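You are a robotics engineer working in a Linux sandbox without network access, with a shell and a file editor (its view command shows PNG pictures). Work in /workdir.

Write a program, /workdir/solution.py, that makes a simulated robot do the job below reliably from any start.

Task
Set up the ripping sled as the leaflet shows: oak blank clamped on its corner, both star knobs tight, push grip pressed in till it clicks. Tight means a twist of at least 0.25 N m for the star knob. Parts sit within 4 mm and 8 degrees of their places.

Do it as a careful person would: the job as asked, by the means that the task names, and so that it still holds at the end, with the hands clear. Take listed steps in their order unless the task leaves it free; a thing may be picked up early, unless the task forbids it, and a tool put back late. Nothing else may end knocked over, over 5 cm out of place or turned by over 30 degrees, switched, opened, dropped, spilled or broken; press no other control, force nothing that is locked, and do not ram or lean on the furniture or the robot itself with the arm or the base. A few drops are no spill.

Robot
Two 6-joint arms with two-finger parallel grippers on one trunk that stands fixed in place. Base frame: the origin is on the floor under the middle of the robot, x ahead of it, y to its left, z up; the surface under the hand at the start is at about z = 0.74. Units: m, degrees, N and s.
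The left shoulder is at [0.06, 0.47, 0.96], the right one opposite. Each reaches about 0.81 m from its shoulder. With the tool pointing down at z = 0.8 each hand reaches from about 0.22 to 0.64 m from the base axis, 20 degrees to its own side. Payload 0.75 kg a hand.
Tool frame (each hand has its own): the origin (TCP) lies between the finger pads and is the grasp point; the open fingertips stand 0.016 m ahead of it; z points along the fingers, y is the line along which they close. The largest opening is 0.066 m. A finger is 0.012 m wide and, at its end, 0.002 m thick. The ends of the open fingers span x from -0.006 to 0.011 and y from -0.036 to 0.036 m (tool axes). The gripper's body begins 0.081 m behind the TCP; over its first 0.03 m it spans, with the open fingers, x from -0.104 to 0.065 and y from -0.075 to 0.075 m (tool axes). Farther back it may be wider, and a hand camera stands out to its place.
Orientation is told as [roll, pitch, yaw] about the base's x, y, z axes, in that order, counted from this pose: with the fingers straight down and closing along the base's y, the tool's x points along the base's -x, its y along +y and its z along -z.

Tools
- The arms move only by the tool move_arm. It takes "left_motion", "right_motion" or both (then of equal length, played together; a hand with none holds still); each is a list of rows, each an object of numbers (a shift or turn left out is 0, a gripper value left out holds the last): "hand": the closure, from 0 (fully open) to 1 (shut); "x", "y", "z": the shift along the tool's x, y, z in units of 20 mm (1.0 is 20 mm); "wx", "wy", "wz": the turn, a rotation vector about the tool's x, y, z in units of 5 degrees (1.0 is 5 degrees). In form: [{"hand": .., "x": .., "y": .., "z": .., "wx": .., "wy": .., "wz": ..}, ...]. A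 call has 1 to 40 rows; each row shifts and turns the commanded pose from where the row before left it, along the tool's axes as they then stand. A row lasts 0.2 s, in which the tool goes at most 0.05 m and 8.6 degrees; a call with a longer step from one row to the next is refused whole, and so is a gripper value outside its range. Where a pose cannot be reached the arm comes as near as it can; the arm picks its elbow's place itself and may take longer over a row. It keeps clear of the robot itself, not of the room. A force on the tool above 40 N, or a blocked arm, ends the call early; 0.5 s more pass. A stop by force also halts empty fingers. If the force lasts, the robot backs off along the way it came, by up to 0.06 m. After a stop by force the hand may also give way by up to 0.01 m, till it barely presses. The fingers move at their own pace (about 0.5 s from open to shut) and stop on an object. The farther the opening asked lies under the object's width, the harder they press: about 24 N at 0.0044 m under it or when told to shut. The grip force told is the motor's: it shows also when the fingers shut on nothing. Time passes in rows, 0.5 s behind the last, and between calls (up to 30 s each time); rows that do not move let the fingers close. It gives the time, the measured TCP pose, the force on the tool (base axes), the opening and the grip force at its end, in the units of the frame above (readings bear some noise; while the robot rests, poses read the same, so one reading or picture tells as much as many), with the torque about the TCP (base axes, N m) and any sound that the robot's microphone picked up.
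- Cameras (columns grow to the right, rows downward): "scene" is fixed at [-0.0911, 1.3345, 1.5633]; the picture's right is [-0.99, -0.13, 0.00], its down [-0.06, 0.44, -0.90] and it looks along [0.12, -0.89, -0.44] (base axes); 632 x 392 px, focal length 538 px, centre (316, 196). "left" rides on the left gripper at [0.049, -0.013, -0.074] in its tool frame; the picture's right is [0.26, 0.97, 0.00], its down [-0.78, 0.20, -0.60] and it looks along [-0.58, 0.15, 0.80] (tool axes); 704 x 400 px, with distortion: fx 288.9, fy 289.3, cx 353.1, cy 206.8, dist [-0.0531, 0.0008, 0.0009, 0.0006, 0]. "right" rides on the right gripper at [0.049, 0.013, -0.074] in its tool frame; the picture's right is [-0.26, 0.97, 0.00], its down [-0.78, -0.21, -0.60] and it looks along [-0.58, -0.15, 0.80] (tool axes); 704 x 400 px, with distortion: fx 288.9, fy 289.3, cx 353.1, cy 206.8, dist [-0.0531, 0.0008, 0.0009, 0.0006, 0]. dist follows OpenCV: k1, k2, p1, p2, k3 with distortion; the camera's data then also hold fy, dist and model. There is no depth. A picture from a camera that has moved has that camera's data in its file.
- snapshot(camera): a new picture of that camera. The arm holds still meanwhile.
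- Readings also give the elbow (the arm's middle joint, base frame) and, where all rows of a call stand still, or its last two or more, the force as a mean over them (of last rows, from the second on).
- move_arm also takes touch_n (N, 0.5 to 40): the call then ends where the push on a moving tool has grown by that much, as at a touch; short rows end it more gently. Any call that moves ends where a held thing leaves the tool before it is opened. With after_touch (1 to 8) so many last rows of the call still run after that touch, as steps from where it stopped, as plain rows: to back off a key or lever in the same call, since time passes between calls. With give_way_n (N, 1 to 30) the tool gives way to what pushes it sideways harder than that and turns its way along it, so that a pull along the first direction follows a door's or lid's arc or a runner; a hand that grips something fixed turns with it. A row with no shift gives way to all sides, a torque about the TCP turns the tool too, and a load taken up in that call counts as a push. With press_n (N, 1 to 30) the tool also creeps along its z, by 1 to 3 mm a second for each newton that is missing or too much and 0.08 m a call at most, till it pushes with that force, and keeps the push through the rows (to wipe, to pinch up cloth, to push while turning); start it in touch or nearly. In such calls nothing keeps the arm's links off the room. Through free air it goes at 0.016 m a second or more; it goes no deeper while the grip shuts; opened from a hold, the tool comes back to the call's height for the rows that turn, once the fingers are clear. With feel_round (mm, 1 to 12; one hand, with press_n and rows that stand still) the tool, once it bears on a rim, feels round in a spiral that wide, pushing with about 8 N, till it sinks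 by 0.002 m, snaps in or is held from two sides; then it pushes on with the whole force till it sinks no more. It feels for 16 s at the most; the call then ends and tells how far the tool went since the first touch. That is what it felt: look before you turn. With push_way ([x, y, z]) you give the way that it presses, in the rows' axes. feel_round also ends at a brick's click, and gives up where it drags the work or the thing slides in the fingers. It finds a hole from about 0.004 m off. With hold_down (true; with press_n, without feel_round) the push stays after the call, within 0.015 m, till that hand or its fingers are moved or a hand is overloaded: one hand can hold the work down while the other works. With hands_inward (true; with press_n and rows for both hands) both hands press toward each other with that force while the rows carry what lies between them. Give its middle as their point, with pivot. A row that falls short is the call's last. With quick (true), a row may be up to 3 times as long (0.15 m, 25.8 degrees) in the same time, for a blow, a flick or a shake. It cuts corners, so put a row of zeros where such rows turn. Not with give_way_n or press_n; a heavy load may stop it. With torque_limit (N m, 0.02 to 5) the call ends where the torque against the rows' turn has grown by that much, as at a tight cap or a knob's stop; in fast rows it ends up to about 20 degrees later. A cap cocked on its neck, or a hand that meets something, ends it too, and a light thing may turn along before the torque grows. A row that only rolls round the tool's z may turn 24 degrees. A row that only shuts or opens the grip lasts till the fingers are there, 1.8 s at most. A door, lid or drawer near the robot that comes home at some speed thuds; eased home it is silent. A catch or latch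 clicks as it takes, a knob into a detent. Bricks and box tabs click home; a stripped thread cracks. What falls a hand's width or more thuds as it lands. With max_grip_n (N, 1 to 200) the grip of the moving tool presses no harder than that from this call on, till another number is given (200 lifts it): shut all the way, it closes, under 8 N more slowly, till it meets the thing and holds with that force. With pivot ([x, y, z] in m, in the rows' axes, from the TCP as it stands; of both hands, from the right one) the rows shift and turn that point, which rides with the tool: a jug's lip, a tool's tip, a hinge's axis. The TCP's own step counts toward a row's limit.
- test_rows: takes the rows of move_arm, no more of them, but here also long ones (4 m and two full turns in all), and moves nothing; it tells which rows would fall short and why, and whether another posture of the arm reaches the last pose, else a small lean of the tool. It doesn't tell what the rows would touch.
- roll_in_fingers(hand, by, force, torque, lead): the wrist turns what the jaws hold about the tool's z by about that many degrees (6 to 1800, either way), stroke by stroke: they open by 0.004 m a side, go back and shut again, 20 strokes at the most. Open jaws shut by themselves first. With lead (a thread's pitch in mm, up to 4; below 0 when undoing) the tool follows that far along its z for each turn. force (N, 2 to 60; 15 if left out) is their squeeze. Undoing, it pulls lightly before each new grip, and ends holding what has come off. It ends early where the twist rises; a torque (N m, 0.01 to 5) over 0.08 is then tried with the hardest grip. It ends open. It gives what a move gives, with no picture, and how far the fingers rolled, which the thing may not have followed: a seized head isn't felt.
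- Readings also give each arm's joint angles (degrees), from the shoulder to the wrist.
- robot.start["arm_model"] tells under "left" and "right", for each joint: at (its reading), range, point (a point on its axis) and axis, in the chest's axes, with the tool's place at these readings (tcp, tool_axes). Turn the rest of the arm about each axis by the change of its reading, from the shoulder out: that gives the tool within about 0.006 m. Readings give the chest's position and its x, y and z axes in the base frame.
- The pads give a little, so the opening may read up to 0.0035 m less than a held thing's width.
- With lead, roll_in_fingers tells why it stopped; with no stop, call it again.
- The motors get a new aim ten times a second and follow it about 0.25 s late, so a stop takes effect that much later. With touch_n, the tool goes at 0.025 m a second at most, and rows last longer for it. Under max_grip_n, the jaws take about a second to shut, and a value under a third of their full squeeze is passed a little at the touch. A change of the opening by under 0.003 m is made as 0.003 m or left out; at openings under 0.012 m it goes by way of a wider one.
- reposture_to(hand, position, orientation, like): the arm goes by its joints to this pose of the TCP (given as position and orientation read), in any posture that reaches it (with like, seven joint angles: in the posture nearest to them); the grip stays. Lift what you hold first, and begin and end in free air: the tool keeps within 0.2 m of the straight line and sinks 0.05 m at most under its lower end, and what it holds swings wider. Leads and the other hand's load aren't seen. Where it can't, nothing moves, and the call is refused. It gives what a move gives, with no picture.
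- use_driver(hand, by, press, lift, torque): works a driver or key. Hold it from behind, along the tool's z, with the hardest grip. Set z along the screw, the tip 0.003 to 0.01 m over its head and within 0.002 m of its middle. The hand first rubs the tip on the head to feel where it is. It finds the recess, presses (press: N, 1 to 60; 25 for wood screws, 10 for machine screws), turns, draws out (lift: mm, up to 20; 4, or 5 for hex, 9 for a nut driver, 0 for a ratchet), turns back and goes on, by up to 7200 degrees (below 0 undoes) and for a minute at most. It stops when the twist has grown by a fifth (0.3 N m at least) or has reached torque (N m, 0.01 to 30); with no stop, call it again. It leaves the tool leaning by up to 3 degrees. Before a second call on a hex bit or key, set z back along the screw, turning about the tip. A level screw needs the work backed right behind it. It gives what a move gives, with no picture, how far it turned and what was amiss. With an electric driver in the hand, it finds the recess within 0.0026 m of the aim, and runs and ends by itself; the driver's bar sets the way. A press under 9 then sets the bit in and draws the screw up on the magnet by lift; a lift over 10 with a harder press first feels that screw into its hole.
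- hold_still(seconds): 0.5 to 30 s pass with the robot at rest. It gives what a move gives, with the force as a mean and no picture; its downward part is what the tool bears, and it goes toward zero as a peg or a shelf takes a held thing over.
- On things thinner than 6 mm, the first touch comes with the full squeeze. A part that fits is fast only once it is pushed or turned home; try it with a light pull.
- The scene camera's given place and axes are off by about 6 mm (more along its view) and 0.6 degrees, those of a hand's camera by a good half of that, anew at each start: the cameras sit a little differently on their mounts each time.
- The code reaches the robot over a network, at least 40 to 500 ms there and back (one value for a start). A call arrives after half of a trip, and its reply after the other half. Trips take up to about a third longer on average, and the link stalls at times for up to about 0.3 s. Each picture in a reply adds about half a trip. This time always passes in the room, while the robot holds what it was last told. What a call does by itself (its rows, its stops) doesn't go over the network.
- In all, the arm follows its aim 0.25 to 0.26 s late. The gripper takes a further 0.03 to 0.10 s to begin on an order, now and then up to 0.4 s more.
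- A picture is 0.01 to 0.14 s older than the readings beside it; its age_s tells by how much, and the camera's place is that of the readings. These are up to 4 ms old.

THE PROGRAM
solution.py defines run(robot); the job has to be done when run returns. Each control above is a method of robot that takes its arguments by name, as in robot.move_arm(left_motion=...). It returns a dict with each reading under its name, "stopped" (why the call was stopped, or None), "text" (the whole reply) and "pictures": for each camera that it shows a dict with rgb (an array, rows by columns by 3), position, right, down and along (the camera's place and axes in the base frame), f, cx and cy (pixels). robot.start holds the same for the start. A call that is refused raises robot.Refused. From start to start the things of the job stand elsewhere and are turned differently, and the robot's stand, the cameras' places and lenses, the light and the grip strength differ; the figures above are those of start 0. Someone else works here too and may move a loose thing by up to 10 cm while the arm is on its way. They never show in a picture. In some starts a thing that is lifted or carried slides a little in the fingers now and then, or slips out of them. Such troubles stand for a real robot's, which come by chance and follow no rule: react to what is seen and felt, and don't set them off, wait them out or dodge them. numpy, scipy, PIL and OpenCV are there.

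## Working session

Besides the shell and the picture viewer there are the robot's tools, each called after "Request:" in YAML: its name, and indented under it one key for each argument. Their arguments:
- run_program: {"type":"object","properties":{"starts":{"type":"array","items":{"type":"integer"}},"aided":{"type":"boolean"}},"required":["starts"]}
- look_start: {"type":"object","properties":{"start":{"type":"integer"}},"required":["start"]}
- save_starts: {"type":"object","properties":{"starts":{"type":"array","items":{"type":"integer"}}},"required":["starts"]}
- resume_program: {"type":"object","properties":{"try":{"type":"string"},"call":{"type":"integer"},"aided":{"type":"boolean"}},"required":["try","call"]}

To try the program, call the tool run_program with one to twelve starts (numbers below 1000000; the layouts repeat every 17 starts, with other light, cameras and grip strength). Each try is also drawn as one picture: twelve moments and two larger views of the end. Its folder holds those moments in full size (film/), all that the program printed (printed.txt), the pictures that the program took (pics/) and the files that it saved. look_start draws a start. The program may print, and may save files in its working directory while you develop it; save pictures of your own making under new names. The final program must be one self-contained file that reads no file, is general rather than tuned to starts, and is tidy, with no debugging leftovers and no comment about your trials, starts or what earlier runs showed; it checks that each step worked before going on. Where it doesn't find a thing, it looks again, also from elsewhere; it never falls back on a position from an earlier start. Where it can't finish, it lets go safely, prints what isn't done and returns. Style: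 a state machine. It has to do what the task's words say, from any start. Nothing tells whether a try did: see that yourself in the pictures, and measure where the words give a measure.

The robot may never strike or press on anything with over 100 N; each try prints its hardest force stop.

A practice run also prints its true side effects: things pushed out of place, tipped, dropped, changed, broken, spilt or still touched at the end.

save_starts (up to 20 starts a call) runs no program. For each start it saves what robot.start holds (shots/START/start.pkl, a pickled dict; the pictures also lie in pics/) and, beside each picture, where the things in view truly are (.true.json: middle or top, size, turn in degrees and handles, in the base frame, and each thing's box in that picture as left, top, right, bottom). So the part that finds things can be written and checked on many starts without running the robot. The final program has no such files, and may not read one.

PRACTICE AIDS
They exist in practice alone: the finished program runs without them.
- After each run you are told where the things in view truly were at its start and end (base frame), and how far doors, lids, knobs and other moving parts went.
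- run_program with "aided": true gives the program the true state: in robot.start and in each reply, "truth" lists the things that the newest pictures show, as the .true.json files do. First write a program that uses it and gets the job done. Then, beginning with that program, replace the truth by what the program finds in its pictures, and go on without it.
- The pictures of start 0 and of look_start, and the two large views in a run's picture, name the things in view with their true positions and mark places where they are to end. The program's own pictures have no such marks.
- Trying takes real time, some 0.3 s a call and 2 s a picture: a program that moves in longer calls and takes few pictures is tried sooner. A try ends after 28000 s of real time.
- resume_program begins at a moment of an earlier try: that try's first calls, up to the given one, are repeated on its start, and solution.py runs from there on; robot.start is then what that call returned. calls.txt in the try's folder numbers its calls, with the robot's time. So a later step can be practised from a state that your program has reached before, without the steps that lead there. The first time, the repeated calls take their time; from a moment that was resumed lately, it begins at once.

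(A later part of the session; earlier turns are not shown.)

```bash
cd /workdir && ls && wc -l src/*.py && cat src/a_geom.py src/b_shape.py
```

```text
armfit.py
base.py
build.py
cal13.py
col.py
dev.py
fingerfit.py
fitlib.py
lay.py
mont.py
old_h_plan.py
partfit.py
pics
py
runs
shots
show.py
sledfit.py
sledm.py
solution.py
src
start0
t1.py
t2.py
t3.py
t4.py
tfind.py
v
vis.py
x1.py
x2.py
x3.py
xlib.py
  109 src/a_geom.py
  119 src/b_shape.py
  164 src/c_view.py
   54 src/d_hand.py
  175 src/e_parts.py
  216 src/f_arm.py
   97 src/g_space.py
  178 src/h_find.py
  178 src/i_plan.py
 1290 total
import functools
import itertools
import math

import cv2
import numpy as np
from scipy.spatial.transform import Rotation

MM = 0.001
DEG = math.pi / 180
UP = np.array([0.0, 0.0, 1.0])


# ---------------------------------------------------------------- rigid motions

def rot(vector):
    return cv2.Rodrigues(np.asarray(vector, float))[0]


def rot_x(a):
    c, s = math.cos(a), math.sin(a)
    return np.array([[1, 0, 0], [0, c, -s], [0, s, c]])


def rot_y(a):
    c, s = math.cos(a), math.sin(a)
    return np.array([[c, 0, s], [0, 1, 0], [-s, 0, c]])


def rot_z(a):
    c, s = math.cos(a), math.sin(a)
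    return np.array([[c, -s, 0], [s, c, 0], [0, 0, 1]])


def rotvec(R):
    v = np.array([R[2, 1] - R[1, 2], R[0, 2] - R[2, 0], R[1, 0] - R[0, 1]]) / 2
    s, c = math.sqrt(v @ v), (R[0, 0] + R[1, 1] + R[2, 2] - 1) / 2
    if c < -0.9:
        return Rotation.from_matrix(R).as_rotvec()
    return v if s < 1e-9 else v * math.atan2(s, c) / s


def frame(R=None, p=(0, 0, 0)):
    T = np.eye(4)
    if R is not None:
        T[:3, :3] = R
    T[:3, 3] = p
    return T


def shift(x=0.0, y=0.0, z=0.0):
    return frame(None, (x, y, z))


def inv(T):
    return frame(T[:3, :3].T, -T[:3, :3].T @ T[:3, 3])


def apply(T, points):
    return np.asarray(points, float) @ T[:3, :3].T + T[:3, 3]


def nudge(step):
    """The small motion given as three shifts and a rotation vector."""
    return frame(rot(step[3:]), step[:3])


def gap(A, B):
    """The small motion, in A's axes, that takes A to B."""
    D = inv(A) @ B
    return np.r_[D[:3, 3], rotvec(D[:3, :3])]


def skew(v):
    return np.array([[0, -v[2], v[1]], [v[2], 0, -v[0]], [-v[1], v[0], 0]])


def adjoint(T):
    """Maps a small motion from T's own axes into those that T is given in."""
    A = np.zeros((6, 6))
    A[:3, :3] = A[3:, 3:] = T[:3, :3]
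    A[:3, 3:] = skew(T[:3, 3]) @ T[:3, :3]
    return A


def spread(*sigmas):
    """A covariance from three deviations in millimetres and three in degrees."""
    return np.diag((np.array(sigmas, float) * [MM, MM, MM, DEG, DEG, DEG]) ** 2)


def norm(v):
    return float(np.linalg.norm(v))


def unit(v):
    v = np.asarray(v, float)
    return v / np.maximum(np.linalg.norm(v, axis=-1, keepdims=True), 1e-12)


def wrap(a, period=2 * math.pi):
    return (a + period / 2) % period - period / 2


def heading(v):
    return math.atan2(v[1], v[0])


def circle(count):
    return np.arange(count) * 2 * math.pi / count
from a_geom import *


# ---------------------------------------------------------------- shapes

def prism_planes(outline, z0, z1):
    """Half-spaces n.p <= d of an upright prism over a convex, anticlockwise outline."""
    a = np.asarray(outline, float)
    along = unit(np.roll(a, -1, 0) - a)
    n = np.c_[along[:, 1], -along[:, 0]]
    sides = np.c_[n, np.zeros(len(a)), (n * a).sum(1)]
    return np.vstack([sides, [0, 0, 1, z1], [0, 0, -1, -z0]])


def rectangle(size_x, size_y, x=0.0, y=0.0):
    return np.array([[-1, -1], [1, -1], [1, 1], [-1, 1]]) * [size_x / 2, size_y / 2] + [x, y]


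def polygon(radius, x=0.0, y=0.0, sides=12, turn=0.0):
    a = np.arange(sides) * 2 * math.pi / sides + turn
    return np.c_[x + radius * np.cos(a), y + radius * np.sin(a)]


def entry_exit(planes, starts, end):
    """The span of each segment from starts to end that lies within a convex solid."""
    room = planes[:, 3] - starts @ planes[:, :3].T
    rate = room - (planes[:, 3] - planes[:, :3] @ end)
    rate[np.abs(rate) < 1e-12] = 1e-12
    t = room / rate
    return (np.maximum(np.where(rate < 0, t, -1).max(1), 0), np.minimum(np.where(rate > 0, t, 2).min(1), 1))


class Shape:
    """A rigid thing as its creases, its turned surfaces and its convex solids with their cavities."""

    def __init__(self, spacing=1.5 * MM):
        self.spacing = spacing
        self.points = np.zeros((0, 3))
        self.tangents = np.zeros((0, 3))
        self.turned = np.zeros((0, 6))
        self.solids = []

    def add(self, points, tangents):
        self.points = np.vstack([self.points, points])
        self.tangents = np.vstack([self.tangents, np.broadcast_to(tangents, points.shape)])

    def line(self, a, b):
        a, b = np.array(a, float), np.array(b, float)
        count = max(1, round(norm(b - a) / self.spacing) - 1)
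        self.add(a + np.outer(np.arange(1, count + 1) / (count + 1), b - a), unit(b - a))

    def loop(self, outline, z):
        for a, b in zip(outline, np.roll(outline, -1, 0)):
            self.line([*a, z], [*b, z])

    def circle(self, radius, z, x=0.0, y=0.0):
        count = max(20, round(2 * math.pi * radius / self.spacing))
        ring = polygon(1, sides=count)
        self.add(np.c_[ring * radius + [x, y], np.full(count, z)], np.c_[-ring[:, 1], ring[:, 0], np.zeros(count)])

    def cage(self, outline, z0, z1):
        self.loop(outline, z0)
        self.loop(outline, z1)
        for corner in outline:
            self.line([*corner, z0], [*corner, z1])

    def solid(self, planes, cavities=()):
        self.solids.append((planes, list(cavities)))

    def lathe(self, profile, x=0.0, y=0.0):
        """A turned surface; the profile lists (radius, height) going upward."""
        profile = np.asarray(profile, float)
        for a, b in zip(profile, profile[1:]):
            count = max(1, round(norm(b - a) / self.spacing))
            at = a + np.outer((np.arange(count) + 0.5) / count, b - a)
            along = unit(b - a)
            self.turned = np.vstack([self.turned, np.c_[at, np.tile([along[1], -along[0], x, y], (count, 1))]])

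    def rod(self, radius, z0, z1, x=0.0, y=0.0, cavities=()):
        self.circle(radius, z0, x, y)
        self.circle(radius, z1, x, y)
        self.lathe([(radius, z0), (radius, z1)], x, y)
        self.solid(prism_planes(polygon(radius, x, y), z0, z1), cavities)

    def cloud(self):
        """Points on all creases and turned surfaces."""
        r, z, _, _, x, y = self.turned[::2].T
        return np.vstack([self.points] + [np.c_[x + r * c, y + r * s, z] for c, s in polygon(1, sides=8)])

    def hides(self, points, eye):
        """Which of the points the shape hides from the eye."""
        hidden = np.zeros(len(points), bool)
        least = 0.7 * MM / np.linalg.norm(points - eye, axis=1)
        for planes, cavities in self.solids:
            t0, t1 = entry_exit(planes, points, eye)
            hit = np.flatnonzero((t1 - t0 > least) & ~hidden)
            for cavity in cavities:
                if len(hit):
                    c0, c1 = entry_exit(cavity, points[hit], eye)
                    open_span = np.maximum(np.minimum(c1, t1[hit]) - np.maximum(c0, t0[hit]), 0)
                    hit = hit[t1[hit] - t0[hit] - open_span > least[hit]]
            hidden[hit] = True
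        return hidden

    def outlines(self, eye):
        """The points and tangents of all creases and contours that face the eye."""
        r, z, nr, nz, x, y = self.turned.T
        reach = np.hypot(eye[0] - x, eye[1] - y)
        cosine = (nr * r - nz * (eye[2] - z)) / (nr * reach + 1e-12)
        ok = np.abs(cosine) < 0.98
        r, z, nr, nz, x, y = np.tile(self.turned[ok], (2, 1)).T
        half = np.arccos(cosine[ok])
        angle = np.arctan2(eye[1] - y, eye[0] - x) + np.r_[half, -half]
        c, s = np.cos(angle), np.sin(angle)
        contour = np.c_[x + r * c, y + r * s, z]
        points = np.vstack([self.points, contour])
        tangents = np.vstack([self.tangents, unit(np.cross(np.c_[nr * c, nr * s, nz], contour - eye))])
        seen = ~self.hides(points, eye)
        return points[seen], tangents[seen]
```

```bash
cd /workdir && cat src/c_view.py src/d_hand.py src/e_parts.py
```

```text
from b_shape import *


# ---------------------------------------------------------------- pictures

class View:
    """One picture of a hand camera, with its lens and the pixels that the fingers leave free."""

    BINS = 8

    def __init__(self, picture):
        self.focal = np.array([picture["f"], picture.get("fy", picture["f"])], float)
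        self.centre = np.array([picture["cx"], picture["cy"]], float)
        self.dist = np.array(picture.get("dist", np.zeros(5)), float)
        self.rgb = np.asarray(picture["rgb"])
        self.image = cv2.GaussianBlur(self.rgb.astype(np.float32), (0, 0), 0.6)
        self.free = np.ones(self.rgb.shape[:2], np.uint8)
        self.fields, self.colours = {}, None

    def pixels(self, points):
        z = np.maximum(points[..., 2], 1e-4)
        x, y = points[..., 0] / z, points[..., 1] / z
        r2 = np.minimum(x * x + y * y, 4.0)
        k1, k2, p1, p2, k3 = self.dist
        gain = 1 + r2 * (k1 + r2 * (k2 + r2 * k3))
        bent = [x * gain + 2 * p1 * x * y + p2 * (r2 + 2 * x * x), y * gain + p1 * (r2 + 2 * y * y) + 2 * p2 * x * y]
        return np.stack(bent, -1) * self.focal + self.centre

    def rays(self, pixels):
        K = np.array([[self.focal[0], 0, self.centre[0]], [0, self.focal[1], self.centre[1]], [0, 0, 1]])
        flat = cv2.undistortPointsIter(np.asarray(pixels, float).reshape(-1, 1, 2), K, self.dist, None, None,
                                       (3, 30, 1e-9))[:, 0]
        return np.c_[flat, np.ones(len(flat))]

    def cell(self, pixels):
        """Rows and columns of the pixels, and whether they lie in the free part of the picture."""
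        height, width = self.free.shape
        col, row = np.rint(np.clip(pixels[..., 0], 0, width - 1)), np.rint(np.clip(pixels[..., 1], 0, height - 1))
        col, row = col.astype(int), row.astype(int)
        return row, col, (col > 1) & (col < width - 2) & (row > 1) & (row < height - 2) & (self.free[row, col] > 0)

    def shows(self, pixels):
        return self.cell(pixels)[2]

    def field(self, blur):
        """For each direction of the normal, how near each pixel lies to a clear edge."""
        if blur not in self.fields:
            smooth = cv2.GaussianBlur(self.image, (0, 0), 0.8)
            level = 0.03 * smooth.mean(2) + 2
            gx, gy = cv2.Sobel(smooth, -1, 1, 0, scale=1 / 8), cv2.Sobel(smooth, -1, 0, 1, scale=1 / 8)
            xx, xy, yy = (gx * gx).mean(2), (gx * gy).mean(2), (gy * gy).mean(2)
            power = (xx + yy) / level ** 2
            clear = power / (power + 1) * cv2.erode(self.free, np.ones((3, 3), np.uint8))
            angle = 0.5 * np.arctan2(2 * xy, xx - yy)
            disc = cv2.getStructuringElement(cv2.MORPH_ELLIPSE, (2 * (blur // 2) + 1,) * 2)
            layers = [(clear * np.cos(angle - k * math.pi / self.BINS) ** 12).astype(np.float32)
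                      for k in range(self.BINS)]
            self.fields[blur] = np.uint8([255 * cv2.GaussianBlur(cv2.dilate(layer, disc), (0, 0), blur / 3)
                                          for layer in layers])
        return self.fields[blur]

    def colour(self):
        """Log red and log blue against green, less the grey table's, and log brightness less that around."""
        if self.colours is None:
            logs = np.log(cv2.GaussianBlur(self.image, (0, 0), 1.0) + 8)
            tint, level = logs[..., ::2] - logs[..., 1:2], logs.mean(2)
            grey = tint[(self.free > 0) & (level > 4.2) & (np.abs(tint[..., 0]) < 0.16)
                        & (tint[..., 1] - tint[..., 0] > -0.2)]
            white = np.median(grey, axis=0) if len(grey) > 2000 else 0.02
            around = cv2.medianBlur(np.uint8(np.where(self.free > 0, level, 4.8) * 40), 91) / 40
            self.colours = np.dstack([tint - white, level - around]).astype(np.float16)
        return self.colours.astype(np.float32)


def scan(view, shape, pose, motions, blur, most=160):
    """Scores the shape at pose @ motion for many small motions at once."""
    points, tangents = shape.outlines(inv(pose)[:3, 3])
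    every = max(1, len(points) // most)
    points, tangents = points[::every], tangents[::every]
    poses = pose @ np.asarray(motions)
    turn = poses[:, :3, :3].transpose(0, 2, 1)
    seen = points @ turn + poses[:, None, :3, 3]
    at = view.pixels(seen)
    along = view.pixels(seen + 1e-4 * tangents @ turn) - at
    bins = np.rint(np.arctan2(along[..., 0], -along[..., 1]) * view.BINS / math.pi).astype(int) % view.BINS
    row, col, shown = view.cell(at)
    shown &= seen[..., 2] > 0.02
    return (view.field(blur)[bins, row, col] * shown).sum(1) / (255 * (shown.sum(1) + 0.1 * len(points) + 1e-9))


def peaks(scores, motions, count, apart):
    """The best motions that differ from each other by more than so many metres."""
    marks = np.asarray(motions)[:, :3] @ np.array([[0.03, 0, 0, 1], [0, 0.03, 0, 1]]).T
    scores, best = np.array(scores), []
    while len(best) < count and scores.max() > 0:
        k = int(scores.argmax())
        best.append(motions[k])
        scores[np.abs(marks - marks[k]).max((1, 2)) < apart] = 0
    return best


def probe(view, shape, pose, reach, others):
    """Looks across the shape's outlines for edges: their offsets, their clearness, and how a motion shifts them."""
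    points, tangents = shape.outlines(inv(pose)[:3, 3])
    seen = apply(pose, points)
    at = view.pixels(seen)
    ok = view.shows(at) & (seen[:, 2] > 0.02)
    for other, other_pose in others:
        back = inv(other_pose)
        ok[ok] = ~other.hides(apply(back, seen[ok]), back[:3, 3])
    if not ok.any():
        return np.zeros((0, 6)), np.zeros((0, 1)), np.zeros((0, 1))
    points, tangents, seen, at = points[ok], tangents[ok], seen[ok], at[ok]
    along = unit(view.pixels(seen + 1e-4 * tangents @ pose[:3, :3].T) - at)
    across = np.c_[along[:, 1], -along[:, 0]]
    rate = np.stack([((view.pixels(seen + 1e-5 * pose[:3, k]) - at) * across).sum(1) / 1e-5 for k in range(3)], 1)
    step = 0.5 if reach < 5 else 1.0
    offsets = np.arange(-reach - 1.0, reach + 1.01, step)
    line = at[:, None] + offsets[None, :, None] * across[:, None]
    profile = sum(cv2.remap(view.image, (line + side * along[:, None]).astype(np.float32), None, cv2.INTER_CUBIC,
                            borderMode=cv2.BORDER_REPLICATE) for side in (-1, 0, 1)) / 3
    slope = np.linalg.norm(profile[:, 2:] - profile[:, :-2], axis=2) / (2 * step * math.sqrt(3))
    slope *= view.shows(line[:, 1:-1])
    before, here, after = slope[:, :-2], slope[:, 1:-1], slope[:, 2:]
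    peak = (here > before) & (here >= after) & (before > 0) & (after > 0)
    found = offsets[2:-2] + peak * step * 0.5 * (before - after) / np.minimum(before - 2 * here + after, -1e-6)
    power = (peak * here / (0.03 * profile[:, 2:-2].mean(2) + 2)) ** 2
    return np.c_[rate, np.cross(points, rate)], found, power / (1 + power)


class Match:
    """A shape laid over the edges of one picture or more: its pose, what they tell of it, and how well it fits."""

    def __init__(self, pose, info, score, count):
        self.pose, self.info, self.score, self.count = pose, info, score, count

    @property
    def merit(self):
        return self.score * self.count / (self.count + 15)


def fit(sights, shape, prior, cov, widths=(4, 2, 1.2, 0.8), start=None):
    """Fits the shape's pose to sights, each a view, its camera's pose and the (shape, pose) pairs in the way."""
    pose = prior if start is None else start
    stiffness = np.linalg.inv(cov)
    for width in widths:
        probes = []
        for view, camera, others in sights:
            back = inv(camera)
            probes.append(probe(view, shape, back @ pose, max(3, round(2.5 * width)),
                                [(other, back @ where) for other, where in others]))
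        probes = [p for p in probes if len(p[0])]
        if not probes:
            return Match(prior, np.zeros((6, 6)), 0.0, 0)
        rate, found, clear = (np.vstack(part) for part in zip(*probes))
        step, pull = np.zeros(6), stiffness @ gap(pose, prior)
        for _ in range(5):
            weights = clear * np.exp(-0.5 * ((found - (rate @ step)[:, None]) / width) ** 2)
            total = weights.sum(1)
            trust = total / (total + 0.3) / (3 * width ** 2)
            info = rate.T @ (rate * trust[:, None])
            step = np.linalg.solve(info + stiffness, rate.T @ (trust * (weights * found).sum(1) / (total + 1e-9)) + pull)
        pose = pose @ nudge(step)
    return Match(pose, info, float(weights.max(1).mean()), len(rate))
from c_view import *


# ---------------------------------------------------------------- the gripper

OPEN = 0.0661
TIP = 0.016
TIP_X = 0.0036
# A finger's corners in millimetres: x, distance out from its pad, z.
FINGER_EDGES = [((-1.3, -0.3, 16.0), (8.4, -0.3, 16.0)), ((-1.3, -0.3, 16.0), (-22.9, 6.0, -43.3)),
                ((8.4, 2.3, 16.0), (17.3, 21.4, -28.3)), ((2.4, 1.8, -1.7), (-12.8, 6.0, -43.3)),
                ((2.4, 1.8, -1.7), (9.5, 5.5, -38.3))]
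FINGER_BLADE = [(-1.3, -0.3, 16), (8.4, -0.3, 16), (8.4, 2.3, 16), (-1.3, 2.3, 16), (19, 5, -34), (18.5, 24, -34),
                (-30, 8, -62), (-20, 30, -62), (16, 8, -62), (16, 34, -62)]
FINGER_ROOT = [(x, y, z) for y in (6, 28) for x, z in ((19, -34), (27, -42), (28, -51), (22, -58), (14, -70), (-10, -70))]


def on_fingers(corners, width):
    """The corners on both fingers at this opening, in the tool's frame."""
    points = np.array(corners, float) * MM + [0, width / 2, 0]
    return points, points * [1, -1, 1]


def finger_shape(width):
    shape = Shape(1.5 * MM)
    for edge in FINGER_EDGES:
        for a, b in on_fingers(edge, width):
            shape.line(a, b)
    return shape


def free_pixels(view, mount, width):
    """Marks the pixels that the fingers don't cover."""
    free = np.ones(view.free.shape, np.uint8)
    share = np.linspace(0, 1, 9)[:, None, None, None]
    for corners in (FINGER_BLADE, FINGER_ROOT):
        for points in on_fingers(corners, width):
            seen = apply(inv(mount), (points[:, None] * share + points[None] * (1 - share)).reshape(-1, 3))
            seen = seen[np.hypot(seen[:, 0], seen[:, 1]) < 2 * seen[:, 2]]
            if len(seen):
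                cv2.fillConvexPoly(free, cv2.convexHull(np.rint(view.pixels(seen)).astype(np.int32)), 0)
    return cv2.erode(free, np.ones((5, 5), np.uint8))


def find_mount(views, width, told):
    """Where the camera truly sits in the tool's frame, from the fingers' edges in its pictures."""
    shape = finger_shape(width)
    across, along = np.arange(-10, 10.1, 2) * MM, np.arange(-24, 24.1, 3) * MM
    motions = np.array([shift(*told[:3, :3] @ (x, y, z)) for x in across for y in across for z in along])
    scores = sum(scan(view, shape, inv(told), motions, 9, 100) for view in views)
    sights = [(view, told, []) for view in views]
    best = max((fit(sights, shape, np.eye(4), spread(8, 8, 8, 0.5, 0.5, 0.5), (5, 3, 2, 1.2, 0.8, 0.8), motion)
                for motion in peaks(scores, motions, 5, 3 * MM)), key=lambda match: match.score)
    return inv(best.pose) @ told, best.score
from d_hand import *


# ---------------------------------------------------------------- the kit, in millimetres

def mm(*values):
    return np.array(values, float) * MM


def box_shape(size_x, size_y, height, x=0.0, cavities=(), spacing=1.5):
    shape = Shape(spacing * MM)
    outline = rectangle(*mm(size_x, size_y, x))
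    shape.cage(outline, 0, height * MM)
    shape.solid(prism_planes(outline, 0, height * MM), cavities)
    return shape


def sled_shape():
    """The origin is the middle of the plate's top; the holes for posts and grip are on its +x side."""
    shape, cavities = Shape(3 * MM), []
    plate = rectangle(*mm(129, 300))
    shape.loop(plate, 0)
    shape.circle(*mm(6.05, 0, 38, 0))
    for side in (-1, 1):
        for size_x, size_y, y, depth in ((49.3, 37.3, 70, 8), (31.2, 17.2, 129, 14)):
            pocket = rectangle(*mm(size_x, size_y, -32, side * y))
            shape.loop(pocket, 0)
            shape.loop(pocket, -depth * MM)
            cavities.append(prism_planes(pocket, -depth * MM, 0.01))
        stud = mm(10, side * 70)
        shape.circle(*mm(6.25, 0, 44, side * 70))
        shape.lathe([mm(3.95, 40), mm(3.95, 74)], *stud)
        shape.circle(*mm(3.1, 76), *stud)
        shape.solid(prism_planes(polygon(3.95 * MM, *stud), 0, 75.5 * MM))
    shape.solid(prism_planes(plate, -18 * MM, 0), cavities)
    return shape


def vee_shape():
    shape = Shape(1.5 * MM)
    profile = mm((-24, 0), (24, 0), (24, 29.8), (14, 29.8), (0, 15.8), (-14, 29.8), (-24, 29.8))
    for (x, z), (x0, z0) in zip(profile, np.roll(profile, 1, 0)):
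        shape.line((x, -18 * MM, z), (x, 18 * MM, z))
        for y in mm(-18, 18):
            shape.line((x, y, z), (x0, y, z0))
    groove = np.array([[1, 0, -1, -15.8 * MM], [-1, 0, -1, -15.8 * MM]]) / math.sqrt(2)
    shape.solid(prism_planes(rectangle(*mm(48, 36)), 0, 29.8 * MM), [groove])
    return shape


def post_shape():
    shape = Shape(1.2 * MM)
    shape.rod(*mm(5.7, 0, 13))
    shape.rod(*mm(11, 13, 62))
    shape.lathe(mm((3.95, 62), (3.95, 73)))
    shape.circle(*mm(3.95, 62))
    shape.circle(*mm(2.55, 74.8))
    shape.solid(prism_planes(polygon(3.95 * MM), *mm(62, 74)))
    return shape


def grip_shape():
    shape = Shape(1.2 * MM)
    profile = mm((12.2, 12.8), (11.4, 19), (9.4, 24), (9.3, 37), (10.8, 44), (14.3, 50), (16.6, 55), (17.4, 60),
                 (17.2, 65), (16.4, 69), (14.5, 72), (9.6, 75.3), (4, 77.3))
    shape.rod(*mm(5.95, 0, 12.8))
    shape.circle(*profile[0])
    shape.lathe(profile)
    for radius, z0, z1 in ((11.6, 12.8, 18), (9, 18, 74), (13.8, 50, 71.5), (16.2, 55, 68.5)):
        shape.solid(prism_planes(polygon(radius * MM), *mm(z0, z1)))
    return shape


def bar_shape():
    """The origin lies under the stud's hole; the hole for the heel post's pin is on its +x side."""
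    shape = box_shape(100.3, 23.8, 15.9, -4)
    for x in (0, 34):
        shape.circle(*mm(4.95, 15.9, x))
    return shape


def washer_shape():
    shape = Shape(1.0 * MM)
    shape.circle(*mm(12.1, 2))
    shape.circle(*mm(4.5, 2))
    shape.solid(prism_planes(polygon(11.8 * MM), 0, 1.8 * MM))
    return shape


def knob_shape():
    """A lobe points along x."""
    shape = Shape(1.2 * MM)
    angle = np.arange(96) * 2 * math.pi / 96
    for mean, z in ((16.75, 23), (18.3, 12.8)):
        radius = mean + 1.57 * np.cos(6 * angle)
        rim = np.c_[radius * np.cos(angle), radius * np.sin(angle), np.full(96, z)] * MM
        shape.add(rim, unit(np.roll(rim, -1, 0) - np.roll(rim, 1, 0)))
    shape.circle(*mm(6.4, 23))
    shape.circle(*mm(4.4, 23))
    shape.rod(*mm(9.7, 0, 12.8))
    shape.solid(prism_planes(polygon(19 * MM, sides=6), *mm(13.3, 22.8)))
    return shape


def blank_shape():
    """The origin is the blank's middle; it is long along y."""
    shape = Shape(2.5 * MM)
    outline = rectangle(*mm(29.8, 238.5))
    shape.cage(outline, *mm(-14.9, 14.9))
    shape.solid(prism_planes(outline, *mm(-14.9, 14.9)))
    return shape


def rack_shape():
    shape = box_shape(176, 36, 18, spacing=2.5)
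    for x in (-65, 65):
        shape.circle(*mm(6.5, 18, x))
    return shape


def rail_shape():
    """The holder of the washers: a flat foot with a ridge along it."""
    shape = box_shape(90, 40, 4, spacing=2)
    ridge = rectangle(*mm(90, 8))
    shape.loop(ridge, 12 * MM)
    shape.solid(prism_planes(ridge, 0, 12 * MM))
    return shape


def rest(height, about_x=0, about_y=0):
    return frame(rot_y(about_y * DEG) @ rot_x(about_x * DEG), (0, 0, height * MM))


class Kind:
    """One kind of thing.

    tint: its log red and log blue against green, beside the table's; rests: the ways it can lie, the usual one
    first; turns: how many turns about its z leave it the same; flips: the same for turns about its x or y;
    pinches: where the fingers may take it: the point between the pads, their axis, the width there, a demerit.
    """

    def __init__(self, name, shape, tint, rests, turns, flips=(1, 1), pinches=(), count=1, leans=False):
        self.name, self.shape, self.tint, self.rests, self.turns = name, shape, tint, rests, turns
        self.pinches, self.count, self.leans, self.round = pinches, count, leans, turns > 12
        self.cloud = shape.cloud()
        self.middle = np.round((self.cloud.min(0) + self.cloud.max(0)) / 2, 5)
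        self.radius = float(np.linalg.norm(self.cloud - self.middle, axis=1).max())
        self.alike = np.array([shift(*self.middle) @ frame(rot_z(a) @ rot_y(b) @ rot_x(c)) @ shift(*-self.middle)
                               for a in circle(turns) for b in circle(flips[1]) for c in circle(flips[0])])

    def lying(self, pose):
        """The number of the rest that this pose comes nearest to."""
        return int(np.argmax([((way @ self.alike)[:, 2, :3] @ pose[2, :3]).max() for way in self.rests]))


SLED = Kind("sled", sled_shape(), (0.12, -0.27), [rest(21)], 1)
RACK = Kind("rack", rack_shape(), (0.16, -0.26), [rest(0)], 2)
RAIL = Kind("washer rail", rail_shape(), (0.17, -0.28), [rest(0)], 2)
VEE = Kind("vee block", vee_shape(), (0.28, -0.21), [rest(0), rest(24, 0, 90), rest(18, 90), rest(29.8, 180)], 2,
           count=2, pinches=[((0, 0, 15), "y", 36, 0), ((15, 0, 19), "y", 36, 2), ((0, 0, 17), "x", 48, 0.3)])
STOP = Kind("end stop", box_shape(29.4, 15.4, 51.7), (0.74, -0.23), [rest(0), rest(7.7, 90), rest(14.7, 0, 90)], 2, (2, 1),
            count=2, pinches=[((0, 0, z), axis, width, (z - 26) / 20) for z in (26, 35, 44) for axis, width in (("y", 16), ("x", 30))])
GRIP = Kind("push grip", grip_shape(), (0.28, -0.2), [rest(10.1, 0, 83)], 24,
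            leans=True, pinches=[((0, 0, 21), "y", 21.6, 0), ((0, 0, 29), "y", 18.8, 0), ((0, 0, 61), "y", 34.8, 1)])
POST = Kind("heel post", post_shape(), (0.23, -0.33), [rest(0), rest(11, 0, 90)], 24,
            count=2, pinches=[((0, 0, z), "y", 22, (z - 28) / 20) for z in (28, 40, 52)])
BLANK = Kind("blank", blank_shape(), (0.21, -0.38), [rest(14.9)], 2, (1, 4),
             pinches=[((0, y, 0), "x", 30, y / 12) for y in (0, 22)])
BAR = Kind("clamp bar", bar_shape(), (0.7, -0.07), [rest(0), rest(11.9, 90)], 1, (2, 1),
           count=2, pinches=[((x, 0, 8.5), "y", 24, abs(x) / 25) for x in (0, 17, -22)] + [((-20, 0, 8), "z", 16, 2)])
WASHER = Kind("washer", washer_shape(), None, [rest(0), rest(5, 0, 38)], 24, (2, 1),
              count=2, leans=True, pinches=[((0, 0, 1), "y", 24, 0), ((0, 0, 4), "y", 24, 1.5)])
KNOB = Kind("star knob", knob_shape(), (0, 0), [rest(0), rest(8.4, 0, 60), rest(23, 180)], 6,
            count=2, pinches=[((0, 0, 18), "y", 35.2, 0)])
KINDS = [RACK, RAIL, BLANK, BAR, VEE, STOP, POST, GRIP, KNOB, WASHER]
```

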